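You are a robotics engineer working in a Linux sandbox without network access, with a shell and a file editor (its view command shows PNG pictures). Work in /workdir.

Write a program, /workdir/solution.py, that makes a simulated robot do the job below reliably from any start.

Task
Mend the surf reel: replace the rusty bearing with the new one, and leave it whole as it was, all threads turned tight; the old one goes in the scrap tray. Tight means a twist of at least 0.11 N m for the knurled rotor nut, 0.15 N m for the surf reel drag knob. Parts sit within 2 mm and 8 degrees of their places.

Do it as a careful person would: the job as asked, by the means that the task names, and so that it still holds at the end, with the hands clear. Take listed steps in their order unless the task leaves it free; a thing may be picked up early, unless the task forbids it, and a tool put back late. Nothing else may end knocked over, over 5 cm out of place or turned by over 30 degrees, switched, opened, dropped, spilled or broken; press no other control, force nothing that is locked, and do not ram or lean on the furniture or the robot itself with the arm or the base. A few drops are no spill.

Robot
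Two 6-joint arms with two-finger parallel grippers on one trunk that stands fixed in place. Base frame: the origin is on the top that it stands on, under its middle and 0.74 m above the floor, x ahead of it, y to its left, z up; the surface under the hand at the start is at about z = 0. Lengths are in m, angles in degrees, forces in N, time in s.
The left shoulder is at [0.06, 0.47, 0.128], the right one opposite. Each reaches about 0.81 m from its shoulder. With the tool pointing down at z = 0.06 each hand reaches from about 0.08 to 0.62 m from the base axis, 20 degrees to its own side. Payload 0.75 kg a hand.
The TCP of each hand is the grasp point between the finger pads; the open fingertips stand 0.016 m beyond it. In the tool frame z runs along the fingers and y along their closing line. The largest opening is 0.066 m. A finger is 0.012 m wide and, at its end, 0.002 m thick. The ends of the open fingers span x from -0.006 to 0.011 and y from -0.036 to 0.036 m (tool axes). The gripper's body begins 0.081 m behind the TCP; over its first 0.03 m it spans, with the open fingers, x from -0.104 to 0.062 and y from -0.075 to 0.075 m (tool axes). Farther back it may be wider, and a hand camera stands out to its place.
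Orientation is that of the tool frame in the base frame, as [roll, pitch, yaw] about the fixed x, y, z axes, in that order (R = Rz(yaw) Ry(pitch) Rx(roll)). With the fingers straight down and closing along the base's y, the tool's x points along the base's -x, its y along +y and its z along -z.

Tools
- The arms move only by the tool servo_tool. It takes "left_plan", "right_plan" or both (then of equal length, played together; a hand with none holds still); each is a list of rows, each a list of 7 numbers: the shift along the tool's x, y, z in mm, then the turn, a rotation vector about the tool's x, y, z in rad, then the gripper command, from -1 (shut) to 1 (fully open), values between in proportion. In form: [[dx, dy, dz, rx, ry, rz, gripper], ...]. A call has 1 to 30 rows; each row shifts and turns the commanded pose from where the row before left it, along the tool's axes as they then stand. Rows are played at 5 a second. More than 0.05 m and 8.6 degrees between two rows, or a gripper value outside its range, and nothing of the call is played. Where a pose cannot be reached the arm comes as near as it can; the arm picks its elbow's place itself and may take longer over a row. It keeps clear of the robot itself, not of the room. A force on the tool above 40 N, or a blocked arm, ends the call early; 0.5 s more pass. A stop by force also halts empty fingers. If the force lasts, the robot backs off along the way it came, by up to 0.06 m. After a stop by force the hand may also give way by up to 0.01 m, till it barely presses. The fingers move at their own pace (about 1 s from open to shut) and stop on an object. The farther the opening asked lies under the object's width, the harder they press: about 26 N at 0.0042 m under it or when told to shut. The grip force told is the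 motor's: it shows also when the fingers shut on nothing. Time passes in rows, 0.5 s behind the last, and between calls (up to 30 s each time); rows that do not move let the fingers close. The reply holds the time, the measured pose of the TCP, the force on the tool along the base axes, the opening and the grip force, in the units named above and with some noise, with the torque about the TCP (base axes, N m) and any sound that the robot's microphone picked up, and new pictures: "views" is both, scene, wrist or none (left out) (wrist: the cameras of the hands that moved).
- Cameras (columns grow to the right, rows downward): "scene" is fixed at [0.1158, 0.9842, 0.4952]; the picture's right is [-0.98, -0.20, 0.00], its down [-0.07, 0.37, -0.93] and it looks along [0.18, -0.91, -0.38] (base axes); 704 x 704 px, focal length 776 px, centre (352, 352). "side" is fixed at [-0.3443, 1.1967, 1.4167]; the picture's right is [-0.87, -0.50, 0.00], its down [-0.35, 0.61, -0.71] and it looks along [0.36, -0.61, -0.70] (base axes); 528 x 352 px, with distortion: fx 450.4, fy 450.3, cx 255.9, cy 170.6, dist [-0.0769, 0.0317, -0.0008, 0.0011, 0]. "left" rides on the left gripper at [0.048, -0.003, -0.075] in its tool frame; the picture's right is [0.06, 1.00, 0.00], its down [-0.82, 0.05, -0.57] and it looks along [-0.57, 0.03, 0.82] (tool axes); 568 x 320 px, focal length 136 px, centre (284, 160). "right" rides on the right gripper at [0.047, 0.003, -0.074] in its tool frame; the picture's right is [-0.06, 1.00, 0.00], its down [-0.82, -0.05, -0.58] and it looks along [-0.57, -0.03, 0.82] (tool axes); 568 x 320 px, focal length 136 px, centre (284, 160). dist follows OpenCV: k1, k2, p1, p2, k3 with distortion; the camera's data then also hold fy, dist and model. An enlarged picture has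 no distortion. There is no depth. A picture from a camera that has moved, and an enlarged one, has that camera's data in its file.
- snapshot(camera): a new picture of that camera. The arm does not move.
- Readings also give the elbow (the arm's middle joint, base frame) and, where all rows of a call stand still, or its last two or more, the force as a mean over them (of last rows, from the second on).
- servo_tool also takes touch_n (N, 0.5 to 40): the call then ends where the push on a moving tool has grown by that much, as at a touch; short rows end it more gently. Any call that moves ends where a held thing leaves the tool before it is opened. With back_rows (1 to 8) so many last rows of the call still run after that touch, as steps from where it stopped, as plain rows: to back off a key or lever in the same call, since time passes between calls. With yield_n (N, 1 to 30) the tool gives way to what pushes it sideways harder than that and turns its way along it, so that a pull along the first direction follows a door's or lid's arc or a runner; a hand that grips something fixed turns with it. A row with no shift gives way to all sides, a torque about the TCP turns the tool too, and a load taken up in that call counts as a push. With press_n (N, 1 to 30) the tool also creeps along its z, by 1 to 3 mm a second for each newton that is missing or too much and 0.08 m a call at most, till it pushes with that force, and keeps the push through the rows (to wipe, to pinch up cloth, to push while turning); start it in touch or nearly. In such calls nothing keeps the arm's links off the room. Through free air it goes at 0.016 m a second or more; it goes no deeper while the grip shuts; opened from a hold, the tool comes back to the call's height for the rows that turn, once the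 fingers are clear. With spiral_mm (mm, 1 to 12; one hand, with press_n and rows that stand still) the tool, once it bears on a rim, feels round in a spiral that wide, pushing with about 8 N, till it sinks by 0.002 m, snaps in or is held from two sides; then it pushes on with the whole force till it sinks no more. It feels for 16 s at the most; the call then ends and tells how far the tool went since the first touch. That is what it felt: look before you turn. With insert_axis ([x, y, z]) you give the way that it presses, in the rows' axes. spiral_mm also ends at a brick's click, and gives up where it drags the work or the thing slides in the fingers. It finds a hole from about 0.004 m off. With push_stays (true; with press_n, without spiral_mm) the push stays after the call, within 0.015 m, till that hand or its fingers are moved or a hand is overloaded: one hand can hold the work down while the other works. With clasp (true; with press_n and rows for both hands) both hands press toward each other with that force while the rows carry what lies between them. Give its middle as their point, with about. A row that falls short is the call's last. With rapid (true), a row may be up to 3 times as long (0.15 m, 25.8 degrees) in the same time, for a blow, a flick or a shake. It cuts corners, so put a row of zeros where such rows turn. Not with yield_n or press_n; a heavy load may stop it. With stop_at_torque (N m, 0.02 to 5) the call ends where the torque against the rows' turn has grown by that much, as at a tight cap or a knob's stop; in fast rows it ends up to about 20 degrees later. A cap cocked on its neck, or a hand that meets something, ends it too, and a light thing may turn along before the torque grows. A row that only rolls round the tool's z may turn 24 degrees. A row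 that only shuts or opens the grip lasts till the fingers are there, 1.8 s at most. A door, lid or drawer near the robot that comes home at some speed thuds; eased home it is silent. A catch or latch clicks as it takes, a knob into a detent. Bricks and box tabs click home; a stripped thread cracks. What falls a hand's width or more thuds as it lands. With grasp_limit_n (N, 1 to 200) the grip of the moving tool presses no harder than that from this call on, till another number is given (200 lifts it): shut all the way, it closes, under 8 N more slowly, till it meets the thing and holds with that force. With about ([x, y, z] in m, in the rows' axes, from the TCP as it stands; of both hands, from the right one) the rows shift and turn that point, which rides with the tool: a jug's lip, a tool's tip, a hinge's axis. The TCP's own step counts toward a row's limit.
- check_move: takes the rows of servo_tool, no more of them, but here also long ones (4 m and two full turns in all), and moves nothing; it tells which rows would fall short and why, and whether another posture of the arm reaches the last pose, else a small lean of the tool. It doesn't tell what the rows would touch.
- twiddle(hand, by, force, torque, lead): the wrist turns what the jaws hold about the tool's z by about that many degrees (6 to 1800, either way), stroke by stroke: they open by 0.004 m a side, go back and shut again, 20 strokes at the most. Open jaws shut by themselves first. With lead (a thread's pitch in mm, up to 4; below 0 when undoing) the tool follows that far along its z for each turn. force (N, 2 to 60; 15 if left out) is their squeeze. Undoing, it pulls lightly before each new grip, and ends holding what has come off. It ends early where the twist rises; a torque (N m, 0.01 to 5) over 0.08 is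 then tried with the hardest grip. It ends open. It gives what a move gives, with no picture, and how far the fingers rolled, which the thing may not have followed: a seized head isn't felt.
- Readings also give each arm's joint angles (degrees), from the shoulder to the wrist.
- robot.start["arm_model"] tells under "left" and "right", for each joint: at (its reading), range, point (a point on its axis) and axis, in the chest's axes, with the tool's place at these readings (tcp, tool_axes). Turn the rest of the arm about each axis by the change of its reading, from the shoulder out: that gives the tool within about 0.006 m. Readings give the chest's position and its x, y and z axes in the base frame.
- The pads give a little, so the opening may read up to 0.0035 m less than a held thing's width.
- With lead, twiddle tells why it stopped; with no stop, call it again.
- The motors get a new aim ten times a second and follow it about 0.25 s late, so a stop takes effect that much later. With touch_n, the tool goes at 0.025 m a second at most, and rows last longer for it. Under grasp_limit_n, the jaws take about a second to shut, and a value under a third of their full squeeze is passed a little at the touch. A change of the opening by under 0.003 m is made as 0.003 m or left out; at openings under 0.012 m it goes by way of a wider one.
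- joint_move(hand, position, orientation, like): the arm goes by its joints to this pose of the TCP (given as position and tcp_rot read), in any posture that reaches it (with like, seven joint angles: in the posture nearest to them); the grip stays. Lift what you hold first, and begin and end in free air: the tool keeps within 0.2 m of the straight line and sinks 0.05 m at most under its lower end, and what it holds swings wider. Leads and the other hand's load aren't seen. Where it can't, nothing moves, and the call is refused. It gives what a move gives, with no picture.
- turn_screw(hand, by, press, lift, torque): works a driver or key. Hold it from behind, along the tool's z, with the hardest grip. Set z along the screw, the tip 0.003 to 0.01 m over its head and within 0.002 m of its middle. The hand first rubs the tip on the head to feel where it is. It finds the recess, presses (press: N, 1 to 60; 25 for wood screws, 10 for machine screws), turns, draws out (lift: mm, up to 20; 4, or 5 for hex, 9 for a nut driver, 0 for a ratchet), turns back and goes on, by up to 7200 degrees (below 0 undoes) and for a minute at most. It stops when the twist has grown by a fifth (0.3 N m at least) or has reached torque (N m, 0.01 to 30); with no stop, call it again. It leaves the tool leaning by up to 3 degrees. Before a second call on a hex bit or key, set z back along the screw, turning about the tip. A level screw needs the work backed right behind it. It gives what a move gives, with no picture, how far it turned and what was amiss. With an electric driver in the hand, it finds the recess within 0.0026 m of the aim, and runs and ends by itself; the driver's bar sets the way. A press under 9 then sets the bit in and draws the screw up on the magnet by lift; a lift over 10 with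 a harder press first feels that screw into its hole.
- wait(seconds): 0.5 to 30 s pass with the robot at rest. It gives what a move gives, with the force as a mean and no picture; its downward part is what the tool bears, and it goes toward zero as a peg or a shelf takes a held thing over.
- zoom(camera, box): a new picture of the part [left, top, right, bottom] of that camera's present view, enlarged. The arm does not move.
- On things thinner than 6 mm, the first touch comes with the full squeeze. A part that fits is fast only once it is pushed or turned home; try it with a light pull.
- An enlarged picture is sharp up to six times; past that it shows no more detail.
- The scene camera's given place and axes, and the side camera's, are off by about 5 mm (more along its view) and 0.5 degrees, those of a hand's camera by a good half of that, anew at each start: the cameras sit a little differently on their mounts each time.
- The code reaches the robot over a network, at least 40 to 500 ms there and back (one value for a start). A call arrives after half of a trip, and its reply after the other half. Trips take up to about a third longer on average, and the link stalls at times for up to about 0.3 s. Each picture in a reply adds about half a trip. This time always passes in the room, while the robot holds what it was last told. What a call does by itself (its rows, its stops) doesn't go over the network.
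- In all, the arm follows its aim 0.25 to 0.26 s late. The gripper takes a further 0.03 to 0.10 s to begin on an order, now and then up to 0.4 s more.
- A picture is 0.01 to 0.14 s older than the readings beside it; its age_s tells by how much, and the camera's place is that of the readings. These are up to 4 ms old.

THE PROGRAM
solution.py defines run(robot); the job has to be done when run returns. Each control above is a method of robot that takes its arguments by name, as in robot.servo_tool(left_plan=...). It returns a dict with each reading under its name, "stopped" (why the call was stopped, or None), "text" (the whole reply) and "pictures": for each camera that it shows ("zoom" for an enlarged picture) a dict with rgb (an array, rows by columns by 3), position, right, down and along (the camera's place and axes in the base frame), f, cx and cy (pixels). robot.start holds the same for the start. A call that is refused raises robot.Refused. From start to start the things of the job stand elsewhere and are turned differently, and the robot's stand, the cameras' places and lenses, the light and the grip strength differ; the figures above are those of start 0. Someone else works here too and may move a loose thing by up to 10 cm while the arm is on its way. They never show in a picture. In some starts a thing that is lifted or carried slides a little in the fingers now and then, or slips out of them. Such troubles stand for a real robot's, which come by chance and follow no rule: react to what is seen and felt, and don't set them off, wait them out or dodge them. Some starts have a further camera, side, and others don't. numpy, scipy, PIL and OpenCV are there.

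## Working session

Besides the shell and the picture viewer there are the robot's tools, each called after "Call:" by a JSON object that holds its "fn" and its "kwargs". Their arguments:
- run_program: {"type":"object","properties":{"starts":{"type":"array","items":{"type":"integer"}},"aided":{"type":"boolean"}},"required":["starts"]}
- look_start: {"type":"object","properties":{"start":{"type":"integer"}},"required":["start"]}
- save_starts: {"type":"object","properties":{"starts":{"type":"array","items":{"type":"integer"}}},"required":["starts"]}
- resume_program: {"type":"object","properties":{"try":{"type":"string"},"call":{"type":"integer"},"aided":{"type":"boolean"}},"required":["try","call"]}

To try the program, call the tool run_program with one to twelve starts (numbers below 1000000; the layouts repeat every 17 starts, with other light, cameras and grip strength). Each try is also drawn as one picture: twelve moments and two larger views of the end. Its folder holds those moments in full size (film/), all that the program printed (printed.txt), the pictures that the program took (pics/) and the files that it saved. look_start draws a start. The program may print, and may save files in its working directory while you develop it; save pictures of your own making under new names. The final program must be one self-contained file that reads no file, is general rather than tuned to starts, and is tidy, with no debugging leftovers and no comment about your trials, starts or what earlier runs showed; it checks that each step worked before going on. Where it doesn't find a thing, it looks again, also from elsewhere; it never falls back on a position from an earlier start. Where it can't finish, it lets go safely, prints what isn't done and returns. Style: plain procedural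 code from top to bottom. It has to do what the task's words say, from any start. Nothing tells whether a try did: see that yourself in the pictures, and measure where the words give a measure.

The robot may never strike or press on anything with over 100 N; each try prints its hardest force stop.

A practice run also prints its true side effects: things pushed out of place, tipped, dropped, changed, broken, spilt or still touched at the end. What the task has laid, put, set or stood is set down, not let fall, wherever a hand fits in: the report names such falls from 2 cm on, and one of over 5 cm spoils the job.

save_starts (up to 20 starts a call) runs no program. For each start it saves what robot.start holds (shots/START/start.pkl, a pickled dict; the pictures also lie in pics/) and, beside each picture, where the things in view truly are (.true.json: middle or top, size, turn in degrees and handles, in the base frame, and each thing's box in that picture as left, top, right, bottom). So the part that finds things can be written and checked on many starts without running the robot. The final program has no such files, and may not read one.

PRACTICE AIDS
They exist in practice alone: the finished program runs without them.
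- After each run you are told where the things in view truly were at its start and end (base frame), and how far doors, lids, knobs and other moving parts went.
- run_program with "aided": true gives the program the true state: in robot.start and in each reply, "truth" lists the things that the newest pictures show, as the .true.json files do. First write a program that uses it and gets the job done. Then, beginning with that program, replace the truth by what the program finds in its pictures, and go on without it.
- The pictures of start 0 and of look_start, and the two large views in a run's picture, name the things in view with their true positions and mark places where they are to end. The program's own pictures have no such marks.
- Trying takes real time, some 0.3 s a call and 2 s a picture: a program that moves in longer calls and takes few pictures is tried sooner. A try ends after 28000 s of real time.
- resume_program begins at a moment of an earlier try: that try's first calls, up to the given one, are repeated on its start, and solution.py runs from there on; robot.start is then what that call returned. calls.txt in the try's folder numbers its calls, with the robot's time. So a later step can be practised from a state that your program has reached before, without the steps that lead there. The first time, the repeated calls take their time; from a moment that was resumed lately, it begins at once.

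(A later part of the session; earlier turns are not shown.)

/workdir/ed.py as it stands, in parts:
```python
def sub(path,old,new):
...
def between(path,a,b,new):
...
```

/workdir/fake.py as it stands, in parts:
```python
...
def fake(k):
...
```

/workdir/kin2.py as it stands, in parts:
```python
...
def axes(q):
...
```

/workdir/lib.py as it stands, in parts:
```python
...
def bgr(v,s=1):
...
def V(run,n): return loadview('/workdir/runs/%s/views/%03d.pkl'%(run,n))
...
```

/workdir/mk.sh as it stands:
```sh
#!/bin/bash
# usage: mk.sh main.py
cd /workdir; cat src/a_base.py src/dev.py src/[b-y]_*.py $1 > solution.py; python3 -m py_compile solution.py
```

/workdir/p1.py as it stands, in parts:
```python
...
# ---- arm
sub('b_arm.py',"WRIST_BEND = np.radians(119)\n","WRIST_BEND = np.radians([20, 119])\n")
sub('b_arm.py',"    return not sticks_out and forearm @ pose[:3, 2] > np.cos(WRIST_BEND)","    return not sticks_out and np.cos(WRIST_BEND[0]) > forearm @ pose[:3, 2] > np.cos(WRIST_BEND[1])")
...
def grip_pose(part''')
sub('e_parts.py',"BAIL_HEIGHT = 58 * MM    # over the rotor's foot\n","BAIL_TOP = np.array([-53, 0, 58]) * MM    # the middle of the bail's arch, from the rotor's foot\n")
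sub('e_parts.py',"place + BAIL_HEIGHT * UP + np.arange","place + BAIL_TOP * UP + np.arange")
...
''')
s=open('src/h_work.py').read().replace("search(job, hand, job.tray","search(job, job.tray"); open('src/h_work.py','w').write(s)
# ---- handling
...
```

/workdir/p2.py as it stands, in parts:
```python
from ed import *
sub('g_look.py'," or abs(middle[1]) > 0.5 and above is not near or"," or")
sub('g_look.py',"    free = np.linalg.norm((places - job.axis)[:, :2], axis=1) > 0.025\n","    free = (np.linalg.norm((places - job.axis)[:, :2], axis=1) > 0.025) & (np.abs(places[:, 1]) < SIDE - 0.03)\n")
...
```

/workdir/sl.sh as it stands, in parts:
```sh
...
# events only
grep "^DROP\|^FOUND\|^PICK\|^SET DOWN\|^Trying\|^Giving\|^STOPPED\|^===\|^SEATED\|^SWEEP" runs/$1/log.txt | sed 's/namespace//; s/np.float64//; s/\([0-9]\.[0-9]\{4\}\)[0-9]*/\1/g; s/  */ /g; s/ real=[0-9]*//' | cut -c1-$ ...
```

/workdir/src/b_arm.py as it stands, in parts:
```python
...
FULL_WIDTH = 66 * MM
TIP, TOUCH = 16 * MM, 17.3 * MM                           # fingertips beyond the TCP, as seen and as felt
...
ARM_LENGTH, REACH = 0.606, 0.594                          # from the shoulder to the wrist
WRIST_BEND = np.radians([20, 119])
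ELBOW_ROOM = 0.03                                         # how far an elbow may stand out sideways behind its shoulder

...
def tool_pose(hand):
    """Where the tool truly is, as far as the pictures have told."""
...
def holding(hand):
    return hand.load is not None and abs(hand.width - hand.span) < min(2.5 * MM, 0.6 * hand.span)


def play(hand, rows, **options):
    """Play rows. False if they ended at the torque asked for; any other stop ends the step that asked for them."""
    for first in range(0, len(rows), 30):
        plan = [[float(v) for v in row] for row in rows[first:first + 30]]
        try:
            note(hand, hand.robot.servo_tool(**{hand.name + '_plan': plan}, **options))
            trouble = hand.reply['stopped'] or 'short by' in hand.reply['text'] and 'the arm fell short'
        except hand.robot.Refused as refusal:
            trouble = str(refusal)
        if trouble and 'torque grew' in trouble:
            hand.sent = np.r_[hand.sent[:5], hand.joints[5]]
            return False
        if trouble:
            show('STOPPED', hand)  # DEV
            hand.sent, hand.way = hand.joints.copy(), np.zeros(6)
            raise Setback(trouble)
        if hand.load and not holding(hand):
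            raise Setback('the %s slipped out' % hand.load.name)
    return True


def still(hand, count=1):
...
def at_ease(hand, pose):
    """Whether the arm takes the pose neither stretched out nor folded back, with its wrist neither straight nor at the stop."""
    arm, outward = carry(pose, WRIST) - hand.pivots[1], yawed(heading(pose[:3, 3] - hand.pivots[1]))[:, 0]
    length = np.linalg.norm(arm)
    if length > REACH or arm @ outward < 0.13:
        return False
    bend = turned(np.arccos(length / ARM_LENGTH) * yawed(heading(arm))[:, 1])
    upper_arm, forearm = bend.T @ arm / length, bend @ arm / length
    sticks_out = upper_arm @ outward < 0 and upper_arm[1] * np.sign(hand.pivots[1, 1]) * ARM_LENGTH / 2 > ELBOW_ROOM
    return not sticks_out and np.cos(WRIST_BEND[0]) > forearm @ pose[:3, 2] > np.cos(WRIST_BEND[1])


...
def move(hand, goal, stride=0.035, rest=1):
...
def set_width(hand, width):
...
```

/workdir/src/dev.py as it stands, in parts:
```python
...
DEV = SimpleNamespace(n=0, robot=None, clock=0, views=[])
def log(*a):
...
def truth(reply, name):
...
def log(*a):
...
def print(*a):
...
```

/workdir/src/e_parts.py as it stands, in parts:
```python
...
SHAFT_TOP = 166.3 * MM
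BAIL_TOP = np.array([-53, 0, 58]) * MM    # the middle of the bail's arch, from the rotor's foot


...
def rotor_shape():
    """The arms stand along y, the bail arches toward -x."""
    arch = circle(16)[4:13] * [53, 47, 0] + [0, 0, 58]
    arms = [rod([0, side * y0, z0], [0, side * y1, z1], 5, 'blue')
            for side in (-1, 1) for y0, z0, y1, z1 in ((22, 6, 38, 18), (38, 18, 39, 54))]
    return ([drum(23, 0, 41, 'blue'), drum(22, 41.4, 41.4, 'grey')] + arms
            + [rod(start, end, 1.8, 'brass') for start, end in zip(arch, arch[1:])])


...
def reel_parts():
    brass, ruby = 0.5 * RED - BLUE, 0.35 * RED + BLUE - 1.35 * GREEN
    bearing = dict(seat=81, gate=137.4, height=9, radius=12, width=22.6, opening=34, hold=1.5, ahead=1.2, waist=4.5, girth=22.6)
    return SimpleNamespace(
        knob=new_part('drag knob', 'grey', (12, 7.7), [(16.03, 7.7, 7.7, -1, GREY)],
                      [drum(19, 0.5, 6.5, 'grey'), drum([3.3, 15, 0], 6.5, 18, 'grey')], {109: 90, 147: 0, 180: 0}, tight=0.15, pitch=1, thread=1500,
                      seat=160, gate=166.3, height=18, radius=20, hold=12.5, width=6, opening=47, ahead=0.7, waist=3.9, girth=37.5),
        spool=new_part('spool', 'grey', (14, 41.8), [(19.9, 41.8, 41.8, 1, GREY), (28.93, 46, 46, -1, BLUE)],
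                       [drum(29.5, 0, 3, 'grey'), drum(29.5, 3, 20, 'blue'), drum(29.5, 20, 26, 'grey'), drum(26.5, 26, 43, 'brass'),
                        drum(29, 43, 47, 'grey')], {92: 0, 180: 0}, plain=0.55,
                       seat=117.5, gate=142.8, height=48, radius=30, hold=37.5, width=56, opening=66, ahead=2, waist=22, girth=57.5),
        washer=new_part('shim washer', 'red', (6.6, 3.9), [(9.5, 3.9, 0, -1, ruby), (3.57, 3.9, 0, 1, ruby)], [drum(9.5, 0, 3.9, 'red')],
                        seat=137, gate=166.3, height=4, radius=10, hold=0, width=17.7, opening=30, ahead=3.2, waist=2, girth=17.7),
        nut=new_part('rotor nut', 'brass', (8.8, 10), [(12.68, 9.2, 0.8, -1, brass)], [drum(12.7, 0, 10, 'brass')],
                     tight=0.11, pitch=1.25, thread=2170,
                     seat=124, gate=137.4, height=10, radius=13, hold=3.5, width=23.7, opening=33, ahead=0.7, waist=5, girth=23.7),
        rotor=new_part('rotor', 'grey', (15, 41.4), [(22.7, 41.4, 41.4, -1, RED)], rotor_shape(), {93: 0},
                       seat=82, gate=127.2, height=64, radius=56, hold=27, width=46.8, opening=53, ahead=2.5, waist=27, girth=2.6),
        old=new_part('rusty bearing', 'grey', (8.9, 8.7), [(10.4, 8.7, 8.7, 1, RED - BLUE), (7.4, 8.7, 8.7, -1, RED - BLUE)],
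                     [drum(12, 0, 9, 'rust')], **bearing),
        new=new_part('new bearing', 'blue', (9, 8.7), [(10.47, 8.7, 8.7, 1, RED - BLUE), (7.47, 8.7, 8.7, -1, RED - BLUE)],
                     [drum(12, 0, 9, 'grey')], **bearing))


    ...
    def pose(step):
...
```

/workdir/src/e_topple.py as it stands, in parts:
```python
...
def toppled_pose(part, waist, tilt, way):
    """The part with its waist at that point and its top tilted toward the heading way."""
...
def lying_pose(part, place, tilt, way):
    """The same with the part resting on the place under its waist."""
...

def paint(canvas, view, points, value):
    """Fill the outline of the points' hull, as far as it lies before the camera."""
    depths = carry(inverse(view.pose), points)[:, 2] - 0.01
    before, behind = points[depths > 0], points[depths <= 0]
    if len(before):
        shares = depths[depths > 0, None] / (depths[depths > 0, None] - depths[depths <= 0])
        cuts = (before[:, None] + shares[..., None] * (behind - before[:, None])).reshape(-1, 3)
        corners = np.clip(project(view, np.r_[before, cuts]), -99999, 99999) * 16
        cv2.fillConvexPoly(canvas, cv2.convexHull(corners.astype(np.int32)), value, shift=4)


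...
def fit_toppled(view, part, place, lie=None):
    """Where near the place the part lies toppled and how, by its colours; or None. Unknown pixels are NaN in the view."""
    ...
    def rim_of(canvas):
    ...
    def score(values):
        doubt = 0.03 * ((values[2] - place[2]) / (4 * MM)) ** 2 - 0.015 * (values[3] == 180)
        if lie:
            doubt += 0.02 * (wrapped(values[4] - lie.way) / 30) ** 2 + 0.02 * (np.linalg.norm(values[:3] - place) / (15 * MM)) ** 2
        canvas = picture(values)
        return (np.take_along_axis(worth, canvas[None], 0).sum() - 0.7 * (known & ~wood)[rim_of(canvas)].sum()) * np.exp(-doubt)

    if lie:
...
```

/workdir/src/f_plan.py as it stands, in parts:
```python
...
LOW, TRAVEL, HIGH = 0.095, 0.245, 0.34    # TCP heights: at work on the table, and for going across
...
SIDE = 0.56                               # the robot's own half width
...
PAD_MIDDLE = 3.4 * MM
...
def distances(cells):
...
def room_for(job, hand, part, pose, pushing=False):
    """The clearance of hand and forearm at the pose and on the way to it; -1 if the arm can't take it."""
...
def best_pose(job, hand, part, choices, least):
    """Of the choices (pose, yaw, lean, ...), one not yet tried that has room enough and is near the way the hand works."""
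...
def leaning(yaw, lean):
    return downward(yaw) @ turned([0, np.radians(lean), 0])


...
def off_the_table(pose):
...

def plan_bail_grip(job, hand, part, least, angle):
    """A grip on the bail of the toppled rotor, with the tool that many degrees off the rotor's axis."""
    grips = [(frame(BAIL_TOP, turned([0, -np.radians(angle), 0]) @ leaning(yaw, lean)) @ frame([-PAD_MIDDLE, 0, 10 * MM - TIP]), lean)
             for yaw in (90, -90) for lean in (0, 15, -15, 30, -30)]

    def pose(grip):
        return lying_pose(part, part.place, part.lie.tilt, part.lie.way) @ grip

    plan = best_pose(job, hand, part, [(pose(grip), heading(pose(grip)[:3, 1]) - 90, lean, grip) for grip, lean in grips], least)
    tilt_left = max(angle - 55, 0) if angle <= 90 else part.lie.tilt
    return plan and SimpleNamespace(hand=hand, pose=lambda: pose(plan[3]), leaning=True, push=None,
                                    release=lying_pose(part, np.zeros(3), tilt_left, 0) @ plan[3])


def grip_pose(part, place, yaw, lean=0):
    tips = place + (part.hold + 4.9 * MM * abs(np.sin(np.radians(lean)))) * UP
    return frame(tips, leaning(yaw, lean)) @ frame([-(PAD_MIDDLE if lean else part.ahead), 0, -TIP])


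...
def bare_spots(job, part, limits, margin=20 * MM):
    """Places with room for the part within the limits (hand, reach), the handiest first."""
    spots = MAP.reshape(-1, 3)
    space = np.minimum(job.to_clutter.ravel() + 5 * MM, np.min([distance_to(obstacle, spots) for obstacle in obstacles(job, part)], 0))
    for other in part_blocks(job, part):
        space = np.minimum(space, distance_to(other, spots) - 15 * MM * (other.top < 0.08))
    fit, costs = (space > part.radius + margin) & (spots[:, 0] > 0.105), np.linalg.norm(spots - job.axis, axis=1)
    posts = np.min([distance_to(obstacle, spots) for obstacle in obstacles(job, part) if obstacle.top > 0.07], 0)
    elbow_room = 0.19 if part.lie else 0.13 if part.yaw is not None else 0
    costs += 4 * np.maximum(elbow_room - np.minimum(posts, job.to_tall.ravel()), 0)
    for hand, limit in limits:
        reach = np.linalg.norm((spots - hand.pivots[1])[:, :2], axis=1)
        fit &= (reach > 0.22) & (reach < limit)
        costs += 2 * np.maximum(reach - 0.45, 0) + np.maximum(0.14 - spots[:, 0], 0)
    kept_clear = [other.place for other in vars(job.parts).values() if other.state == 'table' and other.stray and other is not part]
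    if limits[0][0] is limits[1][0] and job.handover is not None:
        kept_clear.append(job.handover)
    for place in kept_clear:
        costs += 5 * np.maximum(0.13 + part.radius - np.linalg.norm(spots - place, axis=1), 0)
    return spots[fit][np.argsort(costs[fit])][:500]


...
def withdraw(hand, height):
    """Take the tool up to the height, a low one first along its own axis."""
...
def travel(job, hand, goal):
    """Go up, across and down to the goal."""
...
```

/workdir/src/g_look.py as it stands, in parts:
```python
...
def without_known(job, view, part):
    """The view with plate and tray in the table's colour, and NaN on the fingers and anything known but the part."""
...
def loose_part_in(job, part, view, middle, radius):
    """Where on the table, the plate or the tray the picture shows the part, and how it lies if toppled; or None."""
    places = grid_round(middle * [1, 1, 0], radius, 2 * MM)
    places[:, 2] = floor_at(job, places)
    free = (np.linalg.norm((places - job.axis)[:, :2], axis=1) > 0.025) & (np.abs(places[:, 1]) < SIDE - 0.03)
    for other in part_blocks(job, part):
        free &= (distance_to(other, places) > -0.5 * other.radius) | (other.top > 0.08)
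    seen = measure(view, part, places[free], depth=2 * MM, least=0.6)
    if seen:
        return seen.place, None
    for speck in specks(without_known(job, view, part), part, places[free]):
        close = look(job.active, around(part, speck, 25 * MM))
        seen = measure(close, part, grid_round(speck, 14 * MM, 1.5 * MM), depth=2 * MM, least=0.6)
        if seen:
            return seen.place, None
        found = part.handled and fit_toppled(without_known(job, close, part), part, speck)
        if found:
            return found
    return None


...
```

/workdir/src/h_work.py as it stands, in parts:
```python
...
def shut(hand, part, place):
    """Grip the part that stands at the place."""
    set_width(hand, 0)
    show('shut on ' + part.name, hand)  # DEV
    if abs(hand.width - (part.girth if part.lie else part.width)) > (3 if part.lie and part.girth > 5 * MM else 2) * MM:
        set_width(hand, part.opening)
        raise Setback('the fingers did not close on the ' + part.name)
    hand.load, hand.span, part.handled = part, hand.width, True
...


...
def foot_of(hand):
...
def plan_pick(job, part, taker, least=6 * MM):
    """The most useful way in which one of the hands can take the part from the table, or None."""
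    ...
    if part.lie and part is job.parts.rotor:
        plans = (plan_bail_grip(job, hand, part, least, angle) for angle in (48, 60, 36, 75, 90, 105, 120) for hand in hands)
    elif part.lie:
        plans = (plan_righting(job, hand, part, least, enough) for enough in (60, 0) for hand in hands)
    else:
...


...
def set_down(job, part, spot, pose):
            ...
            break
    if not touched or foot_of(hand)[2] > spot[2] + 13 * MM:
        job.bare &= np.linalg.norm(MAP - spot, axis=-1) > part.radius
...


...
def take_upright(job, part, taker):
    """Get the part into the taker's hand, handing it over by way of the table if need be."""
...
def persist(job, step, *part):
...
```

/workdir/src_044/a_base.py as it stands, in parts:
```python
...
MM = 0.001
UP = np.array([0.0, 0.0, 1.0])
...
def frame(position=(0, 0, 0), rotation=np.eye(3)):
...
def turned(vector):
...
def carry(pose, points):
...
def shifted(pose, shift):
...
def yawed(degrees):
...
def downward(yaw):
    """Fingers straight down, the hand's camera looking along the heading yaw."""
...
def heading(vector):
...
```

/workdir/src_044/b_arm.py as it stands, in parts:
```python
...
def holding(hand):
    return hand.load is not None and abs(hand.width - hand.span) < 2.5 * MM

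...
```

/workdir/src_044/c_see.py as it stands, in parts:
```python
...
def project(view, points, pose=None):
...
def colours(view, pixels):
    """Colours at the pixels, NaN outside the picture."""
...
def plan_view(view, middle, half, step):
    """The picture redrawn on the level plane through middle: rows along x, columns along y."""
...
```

```bash
cd /workdir && python3 mont.py m.png 5 280 runs/045_start12/fits/{055,059,062,064}_lie*.jpg runs/045_start3/fits/060_lie*.jpg runs/045_start6/fits/{032,033,037}_lie*.jpg runs/045_start8/fits/{038,039}_lie*.jpg; sed -n '/^shut on rotor t 548/,/^Trying/p' runs/045_start3/log.txt | grep -v "^     step" | cut -c1-150 | head -40; sed -n '/^DROP/,$p' runs/045_start12/log.txt | grep "^PICK rotor\|^SET DOWN rotor \|^Trying\|^STOPPED\|^shut on rotor t\|^FOUND rotor " | sed 's/namespace//; s/np.float64//; s/\([0-9]\.[0-9]\{4\}\)[0-9]*/\1/g; s/  */ /g' | cut -c1-150 | sed -n 9,48p
```

```text
shut on rotor t 548.2 p [ 464.4 -140.1   79.6] tilt [ 6.6 39.9] yaw -9.5 F [1.5, 0.9, 0.5] T [-0.02, 0.02, -0.06] w 0.0018 32.9  []
SET DOWN rotor right [ 0.41 -0.36  0.  ]
settled 1 [ 1.  -0.6 -0.3] [-0.   0.2 -0.3]
   slide z 82.2 behind 1.6 force -0.1 [-0.2  0.5] [-21.2  36.8]
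   slide z 77.6 behind 0.9 force 1.5 [0.1 0.7] [-21.2  36.7]
   slide z 74.4 behind 1.5 force 1.5 [-0.1  0.6] [-21.3  36.8]
   slide z 70.6 behind 1.6 force 2.6 [0.3 0.4] [-21.3  36.8]
   slide z 66.1 behind 0.9 force 2.6 [ 0.6 -0.1] [-21.2  36.8]
   slide z 61.7 behind 0.2 force 1.8 [ 0.6 -0.4] [-21.4  36.8]
   slide z 59.8 behind 2.2 force 3.5 [ 1.1 -0.7] [-21.2  36.8]
   slide z 56.8 behind 3.0 force 4.1 [ 1.5 -2.2] [-21.1  36.9]
   slide z 52.0 behind 2.0 force 2.5 [ 1.6 -2.2] [-21.2  36.9]
   slide z 50.4 behind 2.3 force 3.1 [ 1.7 -2.2] [-21.2  36.9]
Trying again: the rotor did not come to stand on the table
FOUND rotor [ 0.5076 -0.3664 -0.0045] (tilt=93, way=(15.0))
PICK rotor right [ 0.5076 -0.3664 -0.0045] -255 [ -7. -32.] 0.1249 (tilt=93, way=(15.0))
shut on rotor t 571.7 p [ 532.1 -349.5 70.4] tilt [ -6.9 -32.1] yaw -253.2 F [3.5, 1.7, 1.2] T [-0.03, 0.07, -0.02] w 0.0 23.6 []
Trying again: the fingers did not close on the rotor
FOUND rotor [ 0.5071 -0.364 -0.003 ] (tilt=93, way=(376.8))
PICK rotor right [ 0.5071 -0.364 -0.003 ] -253 [-23. 23.] 0.0969 (tilt=93, way=(376.8))
shut on rotor t 608.1 p [ 534.8 -351.2 81.8] tilt [-22.3 23.5] yaw -254.9 F [1.9, 0.4, 0.6] T [0.01, 0.01, 0.01] w 0.0018 30.2 []
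SET DOWN rotor right [ 0.28 -0.35 0. ]
STOPPED t 616.9 p [ 461.2 -380.3 256. ] tilt [ 30. -14.3] yaw 4.7 F [-1.7, -1.5, -1.4] T [0.01, -0.04, 0.03] w 0.0 24.0 stopped in row 17 (right hand)
Trying again: stopped in row 17 (right hand): the held thing left the tool; the commanded pose is now the measured one
FOUND rotor [ 0.5197 -0.4753 -0.0038] (tilt=93, way=(270.0))
PICK rotor right [ 0.5197 -0.4753 -0.0038] 0 [ 0. 18.] 0.0302 (tilt=93, way=(270.0))
shut on rotor t 644.8 p [ 520.4 -506. 74.5] tilt [ 1.3 17.4] yaw -3.9 F [2.7, -0.7, -0.1] T [0.02, 0.08, 0.01] w 0.0 29.5 []
Trying again: the fingers did not close on the rotor
FOUND rotor [ 0.5211 -0.4724 -0.0039] (tilt=93, way=(268.2))
PICK rotor right [ 0.5211 -0.4724 -0.0039] -182 [ 1. 18.] 0.0322 (tilt=93, way=(268.2))
shut on rotor t 677.5 p [ 507.4 -503.9 75.8] tilt [ 0.5 17.5] yaw -182.0 F [2.8, -1.7, 0.6] T [0.03, 0.03, 0.02] w 0.0 26.6 []
Trying again: the fingers did not close on the rotor
FOUND rotor [ 0.5223 -0.472 -0.0034] (tilt=93, way=(266.25))
PICK rotor right [ 0.5223 -0.472 -0.0034] -184 [30. 13.] 0.0412 (tilt=93, way=(266.25))
shut on rotor t 717.4 p [ 507.5 -500.6 71. ] tilt [30.1 12.8] yaw -185.4 F [0.1, -0.5, 0.8] T [-0.08, -0.06, -0.02] w 0.0 26.3 []
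Trying again: the fingers did not close on the rotor
FOUND rotor [ 0.5245 -0.472 -0.003 ] (tilt=93, way=(260.7))
PICK rotor right [ 0.5245 -0.472 -0.003 ] -9 [-26. 20.] 0.0316 (tilt=93, way=(260.7))
shut on rotor t 754.5 p [ 520.6 -503.2 72.5] tilt [-25.9 19.8] yaw -10.0 F [5.2, -0.9, 0.3] T [0.01, 0.04, -0.02] w 0.0004 29.8 []
Trying again: the fingers did not close on the rotor
FOUND rotor [ 0.5263 -0.4736 -0.0024] (tilt=93, way=(260.7))
PICK rotor right [ 0.5263 -0.4736 -0.0024] -9 [31. 11.] 0.0459 (tilt=93, way=(260.7))
shut on rotor t 954.8 p [ 508.6 -501.8 77.6] tilt [30.7 9.8] yaw -11.3 F [0.3, 0.1, -0.5] T [-0.08, -0.06, -0.01] w 0.0007 30.0 []
SET DOWN rotor right [ 0.28 -0.35 0. ]
FOUND rotor [ 0.2825 -0.4168 -0.0005] None
PICK rotor right [ 0.2825 -0.4168 -0.0005] 90 [0. 0.] 0.0604 None
PICK rotor right [ 0.2831 -0.416 0.0001] -199 [0. 0.] 0.0610 None
shut on rotor t 1013.2 p [ 279.8 -416.5 42.9] tilt [-0.1 -0.2] yaw -199.9 F [-0.5, 1.6, 2.0] T [-0.04, -0.09, 0.04] w 0.0468 29.9 []
PICK rotor nut right [ 0.17 -0.2411 0.001 ] -135 [0. 0.] 0.0152 None
Trying again: the shim washer is not where it was
Trying again: the drag knob is not where it was
Trying again: the fingers did not close on the drag knob
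```

View /workdir/m.png

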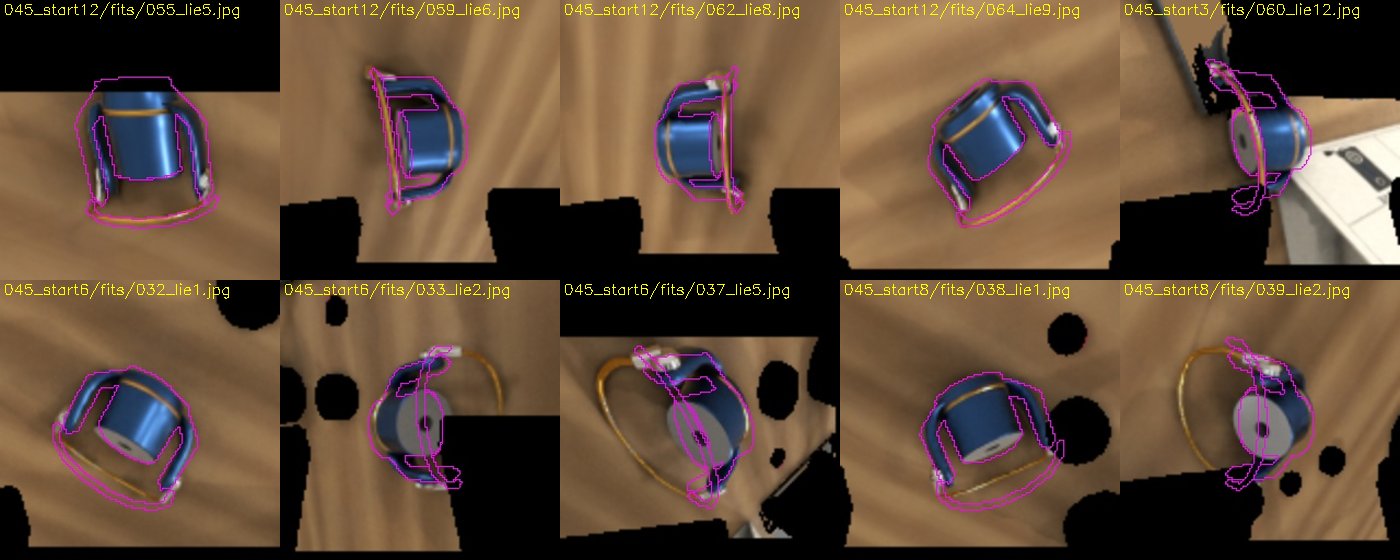

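```bash
cd /workdir && cat > q2.py <<'E'
exec(open('fake.py').read())
ims=[]
for run,n in (('045_start12',59),('045_start12',62),('045_start6',37),('045_start8',39)):
    v=V(run,n); ims.append(bgr(v.rgb))
# plan views of the rotor on the reel at several heights
L=[l for l in open('runs/045_start12/log.txt') if l.startswith('measure rotor ') and 'nut' not in l]
print(L[:4])
cv2.imwrite('m.png',np.vstack([np.hstack(ims[i:i+2]) for i in range(0,len(ims),2)]))
E
python3 q2.py
```

```text
['measure rotor 37 like 0.74 share 0.92 [237.7 -77.   81.8] 0.0\n', 'measure rotor 41 like 0.99 share 0.98 [237.9 -77.1  81.9] 0.0\n', 'measure rotor 43 like 0.34 share 0.21 [ 261.2 -220.3   -0. ] 0.0\n', 'measure rotor 50 like 0.39 share 0.35 [ 267.8 -218.2    0.1] 0.0\n']
```

View /workdir/m.png

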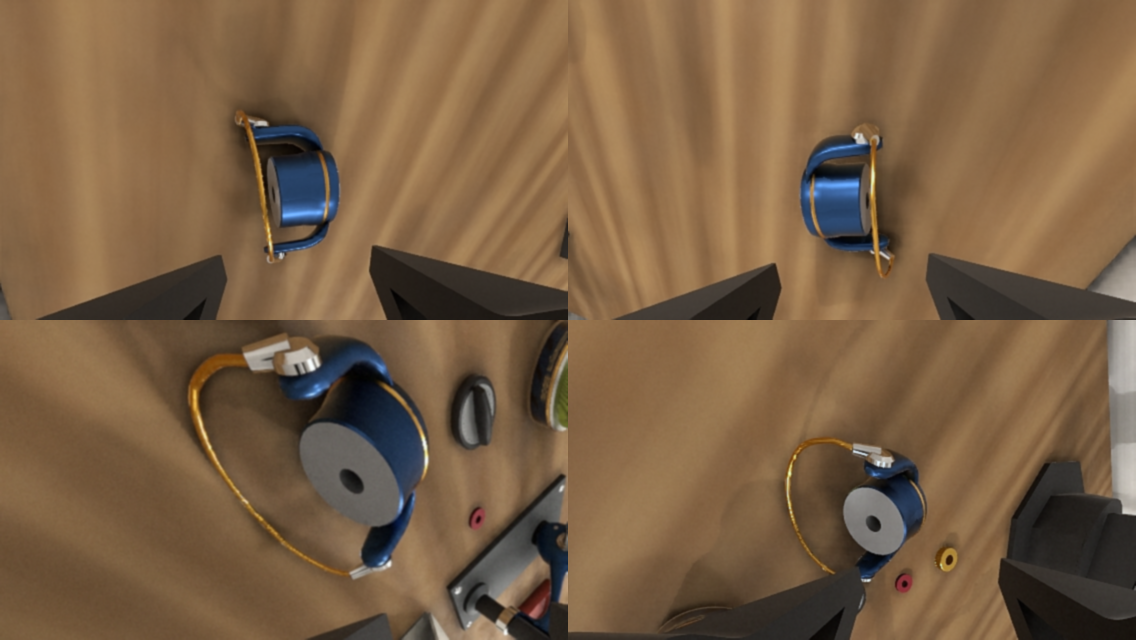

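```bash
cd /workdir && cat > q2.py <<'E'
exec(open('fake.py').read())
ims=[]
for run,n,c in (('045_start12',38,[237.7,-77,81.8]),('045_start12',42,[237.9,-77.1,81.9])):
  for z in (50,58):
    v=V(run,n); rgb,pts=plan_view(v,np.array(c)*MM+z*MM*UP,.06,.25*MM); im=bgr(rgb)
    for k in range(0,481,40):
        im[k,::4]=(0,255,0); im[::4,k]=(0,255,0)
    ims.append(im); print(v.pose[:3,3]/MM-c)
a=np.hstack(ims[:2])
# side views from the toppled rotor: plane of the arms
ims=[]
for n,p,way in ((59,[501.7,-360.9,-1],17),(62,[504.6,-369.2,-1],19)):
    v=V('045_start12',n); part=reel_parts().rotor; P=lying_pose(part,np.array(p)*MM,93,way)
    g=np.stack(np.meshgrid([0.],np.arange(-60,60.1,.25),np.arange(-20,100.1,.25),indexing='ij'),-1)[0]*MM
    im=bgr(colours(v,project(v,carry(P,g))))
    for k in range(0,481,40):
        im[k,::4]=(0,255,0); im[::4,k]=(0,255,0)
    ims.append(im)
cv2.imwrite('m.png',np.vstack([a,np.hstack(ims)]))
E
python3 q2.py
```

```text
[ -2.696  -45.5761 192.7006]
[ -2.696  -45.5761 192.7006]
[ -2.7116 -46.1682 191.8243]
[ -2.7116 -46.1682 191.8243]
```

View /workdir/m.png

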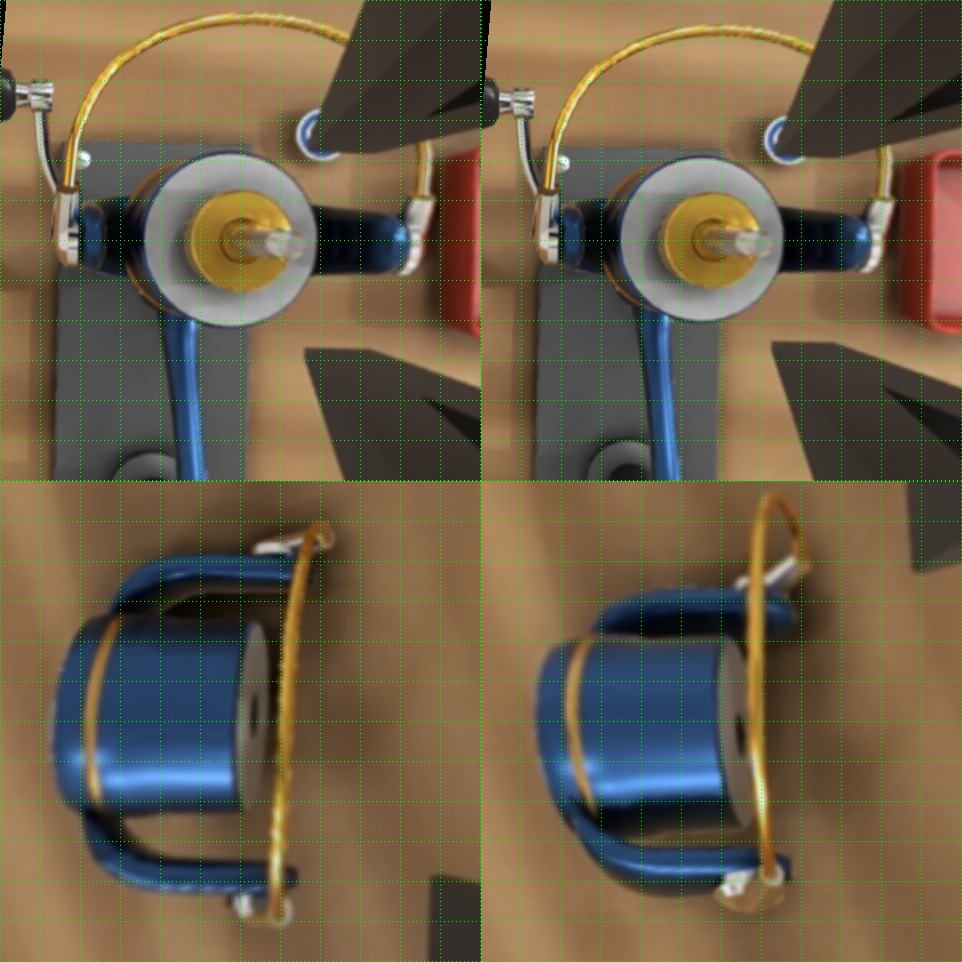

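```bash
cd /workdir && grep "^STOPPED" runs/045_start3/log.txt | head -2 | cut -c1-600; tail -30 runs/045_start3/calls.txt | cut -c1-200 | head -12; python3 - <<'E'
exec(open('fake.py').read())
job=fake(3); h=job.right; print(np.degrees(h.limits).round(), h.axes.round(2))
E
grep -n "toppled_pose" src/*.py
```

```text
STOPPED t 630.2 p [ 518.6 -397.   272.9] tilt [ 0.8 42.8] yaw -176.2 F [-0.7, 0.5, -1.7] T [-0.05, -0.09, -0.02] w 0.0018 33.1  ['right hand out of reach, approached as far as the arm can: row 2 (row 2: joint 6 at its end (1 is at the shoulder); short by 0.011 m and 1.0 degrees)']
STOPPED t 631.1 p [ 518.3 -397.1  274.9] tilt [ 0.7 42.8] yaw -175.8 F [0.6, -0.7, -1.9] T [-0.04, -0.12, -0.06] w 0.0018 33.0  ['right hand out of reach, approached as far as the arm can: row 1 (row 1: joint 6 at its end (1 is at the shoulder); short by 0.017 m and 1.0 degrees)']
377 600.4 s servo_tool
378 601.4 s servo_tool
379 602.4 s servo_tool
380 604.0 s servo_tool
381 606.0 s servo_tool
382 609.7 s servo_tool
383 611.5 s servo_tool
384 612.9 s servo_tool
385 614.0 s servo_tool
386 615.2 s servo_tool
387 616.4 s servo_tool
388 617.6 s servo_tool
[[-175.  175.]
 [-104.   70.]
 [   2.  178.]
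 [-175.  175.]
 [-105.  126.]
 [-175.  175.]] [[ 0.    0.    1.  ]
 [-0.75  0.66  0.  ]
 [-0.75  0.66  0.  ]
 [ 0.62  0.71  0.32]
 [-0.76  0.66  0.  ]
 [-0.01 -0.01 -1.  ]]
src/e_topple.py:6:def toppled_pose(part, waist, tilt, way):
src/e_topple.py:12:    return -min(carry(toppled_pose(part, np.zeros(3), tilt, 0), points)[:, 2].min() for points, _ in part.shape)
src/e_topple.py:17:    return toppled_pose(part, place + waist_height(part, tilt) * UP, tilt, way)
src/e_topple.py:23:    return np.ptp(carry(toppled_pose(part, np.zeros(3), tilt, 0), np.vstack([points for points, _ in part.shape]))[:, 2])
src/f_plan.py:186:    axis = toppled_pose(part, place, part.lie.tilt, part.lie.way)[:3, 2]
```

```bash
cd /workdir && cat > p4.py <<'E'
from ed import *
sub('b_arm.py',"WRIST_BEND = np.radians([20, 119])\n","WRIST_BEND = np.radians([15, 119])\n")
sub('b_arm.py',"""    bend = turned(np.arccos(length / ARM_LENGTH) * yawed(heading(arm))[:, 1])
""","""    across = yawed(heading(arm))[:, 1]
    bend = turned(np.arccos(length / ARM_LENGTH) * across)
""")
sub('b_arm.py',"    return not sticks_out and np.cos(WRIST_BEND[0]) > forearm @ pose[:3, 2] > np.cos(WRIST_BEND[1])",
"    return not sticks_out and np.cross(forearm, pose[:3, 2]) @ across > np.sin(WRIST_BEND[0]) and forearm @ pose[:3, 2] > np.cos(WRIST_BEND[1])")
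sub('b_arm.py',"with its wrist neither straight nor at the stop.","with its wrist bent down but not to the stop.")
sub('b_arm.py',"abs(hand.width - hand.span) < min(2.5 * MM, 0.6 * hand.span)","abs(hand.width - hand.span) < 2.5 * MM")
sub('b_arm.py',"            hand.sent, hand.way = hand.joints.copy(), np.zeros(6)\n","            hand.sent, hand.way = hand.joints.copy(), np.zeros(6)\n            if 'left the tool' in trouble:\n                hand.span = np.inf\n")
between('e_topple.py',"def toppled_pose(","def paint(",'''def resting(part, rotation):
    """The part turned that way and set on the table, with its waist over the origin."""
    pose = frame(rotation=rotation) @ frame(-part.waist * UP)
    return shifted(pose, -min(carry(pose, points)[:, 2].min() for points, _ in part.shape) * UP)


def pitched(degrees):
    return turned([0, np.radians(degrees), 0])


def lying_pose(part, place, tilt, way):
    """The part at rest at the place, with its top tilted toward the heading way."""
    return shifted(resting(part, yawed(way) @ pitched(tilt) @ yawed(part.rests.get(tilt, 0))), place)


def waist_height(part, tilt):
    return carry(lying_pose(part, np.zeros(3), tilt, 0), part.waist * UP)[2]


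def top_of(part):
    """How high the part stands or lies."""
    pose = lying_pose(part, np.zeros(3), part.lie.tilt if part.lie else 0, 0)
    return max(carry(pose, points)[:, 2].max() for points, _ in part.shape)


def bail_down(part):
    return part.rests.get(part.lie.tilt) == 180


''')
sub('e_topple.py',"        return (np.take_along_axis(worth, canvas[None], 0).sum() - 0.7 * (known & ~wood)[rim_of(canvas)].sum()) * np.exp(-doubt)\n",
"        total = np.take_along_axis(worth, canvas[None], 0).sum() - 0.7 * (known & ~wood)[rim_of(canvas)].sum()\n        return total - doubt * abs(total)\n")
sub('f_plan.py',"axis = toppled_pose(part, place,","axis = lying_pose(part, place,")
sub('f_plan.py',"    return downward(yaw) @ turned([0, np.radians(lean), 0])","    return downward(yaw) @ pitched(lean)")
between('f_plan.py',"def plan_bail_grip(","def grip_pose(",'''def plan_rotor_grip(job, hand, part, least, swing):
    """A grip on the toppled rotor's bail, or on the head of an arm if the bail is down; the tool is swung toward the rotor's top."""
    spin, angle = yawed(part.rests[part.lie.tilt]), part.lie.tilt - swing
    if bail_down(part):
        holds = itertools.product((ARM_HEAD, ARM_HEAD * [1, -1, 1]), (0, 180), [0])
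    else:
        holds = itertools.product([BAIL_TOP], (90, -90), (0, 15, -15, 30, -30))
    end = resting(part, pitched(max(angle - 55, 0) if angle <= 90 else 93) @ spin)

    def pose(grip):
        return lying_pose(part, part.place, part.lie.tilt, part.lie.way) @ grip

    choices = []
    for point, yaw, lean in holds:
        grip = frame(point, spin.T @ pitched(-angle) @ leaning(yaw, lean)) @ frame([-PAD_MIDDLE, 0, 7 * MM - TIP])
        if off_the_table(pose(grip)) and off_the_table(end @ grip):
            choices.append((pose(grip), heading(pose(grip)[:3, 1]) - 90, lean, grip))
    plan = best_pose(job, hand, part, choices, least)
    return plan and SimpleNamespace(hand=hand, pose=lambda: pose(plan[3]), leaning=True, release=end @ plan[3], push=None)


''')
sub('f_plan.py',"    if limits[0][0] is limits[1][0] and","    if part.lie and part is job.parts.rotor:    # the thin bail is not felt, so the rotor may still lie there\n        kept_clear.append(part.place)\n    if limits[0][0] is limits[1][0] and")
sub('e_parts.py',"BAIL_TOP = np.array([-53, 0, 58]) * MM    # the middle of the bail's arch, from the rotor's foot\n","BAIL_TOP, ARM_HEAD = np.array([[-53, 0, 58], [0, 40.5, 51]]) * MM    # from the rotor's foot\nHEAD_GIRTH = 7.5 * MM\n")
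sub('e_parts.py',"rotor_shape(), {93: 0},","rotor_shape(), {93: 0, 61: 180, 142: 0},")
sub('e_parts.py',"waist=27, girth=2.6","waist=27, girth=1.5")
sub('e_parts.py',"((22, 6, 38, 18), (38, 18, 39, 54))]","((22, 6, 37, 18), (37, 18, 38, 54))]")
sub('h_work.py',"    if abs(hand.width - (part.girth if part.lie else part.width)) > (3 if part.lie and part.girth > 5 * MM else 2) * MM:",
"    width = part.width if not part.lie else HEAD_GIRTH if bail_down(part) else part.girth\n    if abs(hand.width - width) > (3.5 if part.lie else 2) * MM:")
sub('h_work.py',"        plans = (plan_bail_grip(job, hand, part, least, angle) for angle in (48, 60, 36, 75, 90, 105, 120) for hand in hands)\n",
"        plans = (plan_rotor_grip(job, hand, part, least, swing) for swing in (38, 48, 27, 15, 3, -12, -27) for hand in hands)\n")
sub('h_work.py',"    if not touched or foot_of(hand)[2] > spot[2] + 13 * MM:","    if not (touched or part.lie) or foot_of(hand)[2] > spot[2] + 13 * MM:")
sub('g_look.py',"(np.abs(places[:, 1]) < SIDE - 0.03)","(places[:, 1] < SIDE - 0.03)")
E
python3 p4.py; ./mk.sh empty.py; cat > q3.py <<'E'
exec(open('fake.py').read())
import time
def job_of(v,k):
    job=fake(k); J=v.job
    job.stand,job.tray,job.axis,job.sides,job.to_tall,job.bare=J['stand'],J['tray'],J['axis'],J['sides'],J['to_tall'].astype(float),J['bare']
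    job.to_clutter=distances(~job.bare); job.worker=getattr(job,J['worker']); job.active=getattr(job,v.hand); job.active.width=v.width
    for k,d in J['parts'].items(): vars(getattr(job.parts,k)).update(d)
    return job
if __name__=='__main__':
  ims=[]
  for run,n,p in (('045_start6',32,[.4695,-.2858,0]),('045_start8',38,[.335,-.302,0]),('045_start12',55,[.503,-.363,0]),('045_start3',34,[.451,-.098,0]),('045_start6',36,[.4695,-.2858,0])):
    v=V(run,n); job=job_of(v,int(run[9:])%17); part=job.parts.rotor; t0=time.time()
    f=fit_toppled(without_known(job,v,part),part,np.array(p)); ims.append(DEV.last); print(time.time()-t0)
    if f:
        part.place,part.lie=f; part.state='table'; t0=time.time(); plan=plan_pick(job,part,job.worker); print(plan and (plan.hand.name,plan.pose()[:3,3],plan.pose()[:3,2],plan.release[:3,3],plan.release[:3,2]),time.time()-t0)
  for run,n,p in (('045_start6',33,[.4695,-.2858,0]),('045_start6',37,[.4695,-.2858,0]),('045_start8',39,[.335,-.302,0]),('045_start8',43,[.335,-.302,0]),('045_start8',47,[.335,-.302,0])):
    v=V(run,n); job=job_of(v,int(run[9:])%17); part=job.parts.rotor
    f=fit_toppled(without_known(job,v,part),part,np.array(p),SimpleNamespace(tilt=61,way=part.lie.way)); ims.append(DEV.last)
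  cv2.imwrite('m.png',np.vstack([np.hstack(ims[:5]),np.hstack(ims[5:])]))
E
python3 q3.py
```

```text
toppled rotor 0 tint 0.64 wood 0.16 known 1.00 clear 1.00 [ 470.  -286.9   -2. ] [61. -9.]
1.6419715881347656
('right', array([ 0.4869, -0.3308,  0.052 ]), array([-0.6073,  0.1011, -0.788 ]), array([-0.0066, -0.0405,  0.058 ]), array([ 0.3907,  0.    , -0.9205])) 0.020619869232177734
toppled rotor 0 tint 0.62 wood 0.13 known 0.96 clear 1.00 [ 334.2 -302.9   -1.9] [61. 54.]
1.6047089099884033
('right', array([ 0.3842, -0.3028,  0.0479]), array([-0.3593, -0.5   , -0.788 ]), array([-0.0004, -0.0405,  0.0606]), array([ 0.3907,  0.    , -0.9205])) 0.01791214942932129
toppled rotor 0 tint 0.53 wood 0.18 known 0.92 clear 0.99 [ 503.3 -360.8   -2.5] [93. 19.]
1.4205780029296875
('right', array([ 0.5355, -0.342 ,  0.078 ]), array([-0.2116, -0.5998, -0.7716]), array([-0.0511,  0.0074,  0.0749]), array([ 0.7094, -0.5   , -0.4967])) 0.03571009635925293
1.4342014789581299
toppled rotor 0 tint 0.64 wood 0.15 known 1.00 clear 1.00 [ 469.6 -285.7   -1. ] [ 61. -11.]
1.309431552886963
('right', array([ 0.4851, -0.3301,  0.053 ]), array([-0.6038,  0.1201, -0.788 ]), array([-0.0066, -0.0405,  0.058 ]), array([ 0.3907,  0.    , -0.9205])) 0.01892995834350586
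toppled rotor 0 tint 0.53 wood 0.10 known 0.88 clear 0.98 [ 471.  -285.9    2.7] [ 61. -11.]
toppled rotor 0 tint 0.63 wood 0.13 known 1.00 clear 0.99 [ 470.1 -285.5    1.7] [ 61. -11.]
toppled rotor 0 tint 0.55 wood 0.21 known 0.96 clear 0.96 [ 334.4 -305.3   -1.3] [61. 49.]
toppled rotor 0 tint 0.53 wood 0.14 known 0.94 clear 0.93 [ 333.9 -306.5   -0.9] [61. 45.]
toppled rotor 0 tint 0.51 wood 0.25 known 0.95 clear 0.99 [ 334.7 -302.1    1.3] [61. 49.]
```

View /workdir/m.png

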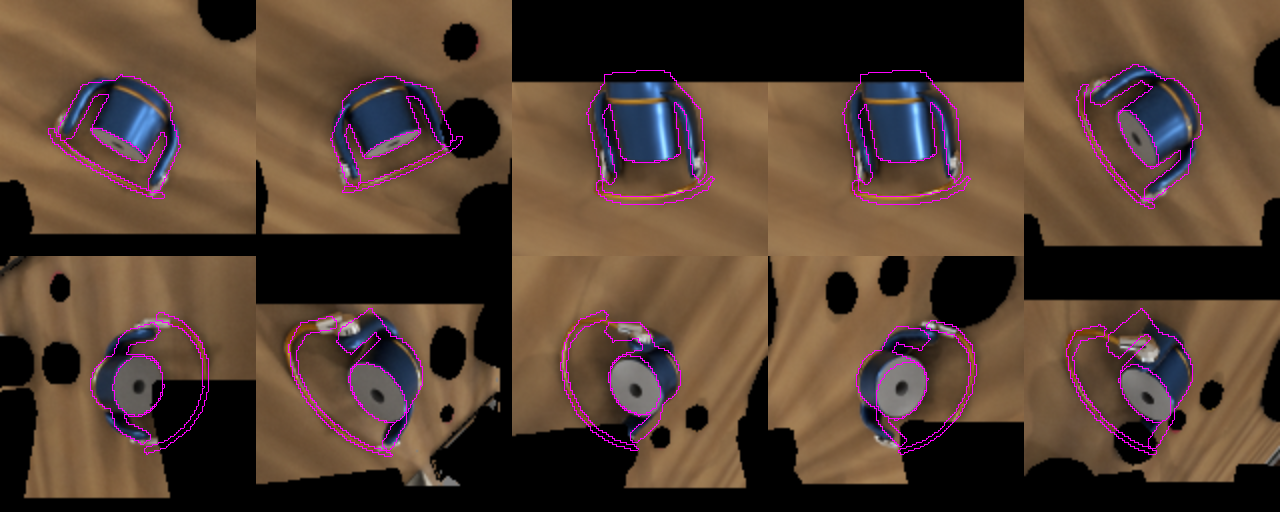

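```bash
cd /workdir && cat > y3.py <<'E'
_put_aside = put_aside
DEV.dropped = set()
NAMES = {'rotor': 'reel rotor'}
def put_aside(job, part, taker):
    if part.name in DEV.dropped or part.name not in NAMES:
        return _put_aside(job, part, taker)
    DEV.dropped.add(part.name)
    rng = np.random.default_rng(int(abs(job.active.robot.start['pictures']['scene']['position'][0]) * 1e6))
    for sense in (1, -1, 1):
        h = job.active
        part.lie = True; spots = bare_spots(job, part, [(h, .5), (h, .5)])[:60]; part.lie = None
        for _ in range(500):
            spot, yaw = spots[rng.integers(len(spots))], rng.uniform(0, 360)
            d = yawed(yaw + part.facing + 90)[:, 0] * sense      # toward the bail
            pose = frame(spot + .075 * UP, turned(np.radians(56) * np.cross(d, UP)) @ downward(yaw))
            if at_ease(h, pose) and room_for(job, h, part, pose) > .01: break
        travel(job, h, pose)
        part.state, part.place, h.load = 'lost', foot_of(h), None
        set_width(h, FULL_WIDTH); move(h, tool_pose(h) @ frame([0, 0, -.07]), .01); play(h, still(h, 8))
        t = truth(h.robot.snapshot(camera=h.name), NAMES[part.name]) or truth(h.robot.snapshot(camera='scene'), NAMES[part.name])
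        print('DROP', part.name, t and (t['centre'], t['tilt']))
        withdraw(h, TRAVEL)
        persist(job, lambda j, p: take_upright(j, p, j.worker), part)
    _put_aside(job, part, job.worker)
    raise SystemExit
def run(robot, _run=run):
    try: _run(robot)
    except SystemExit: pass
E
./mk.sh y3.py
```

```text
(no output)
```

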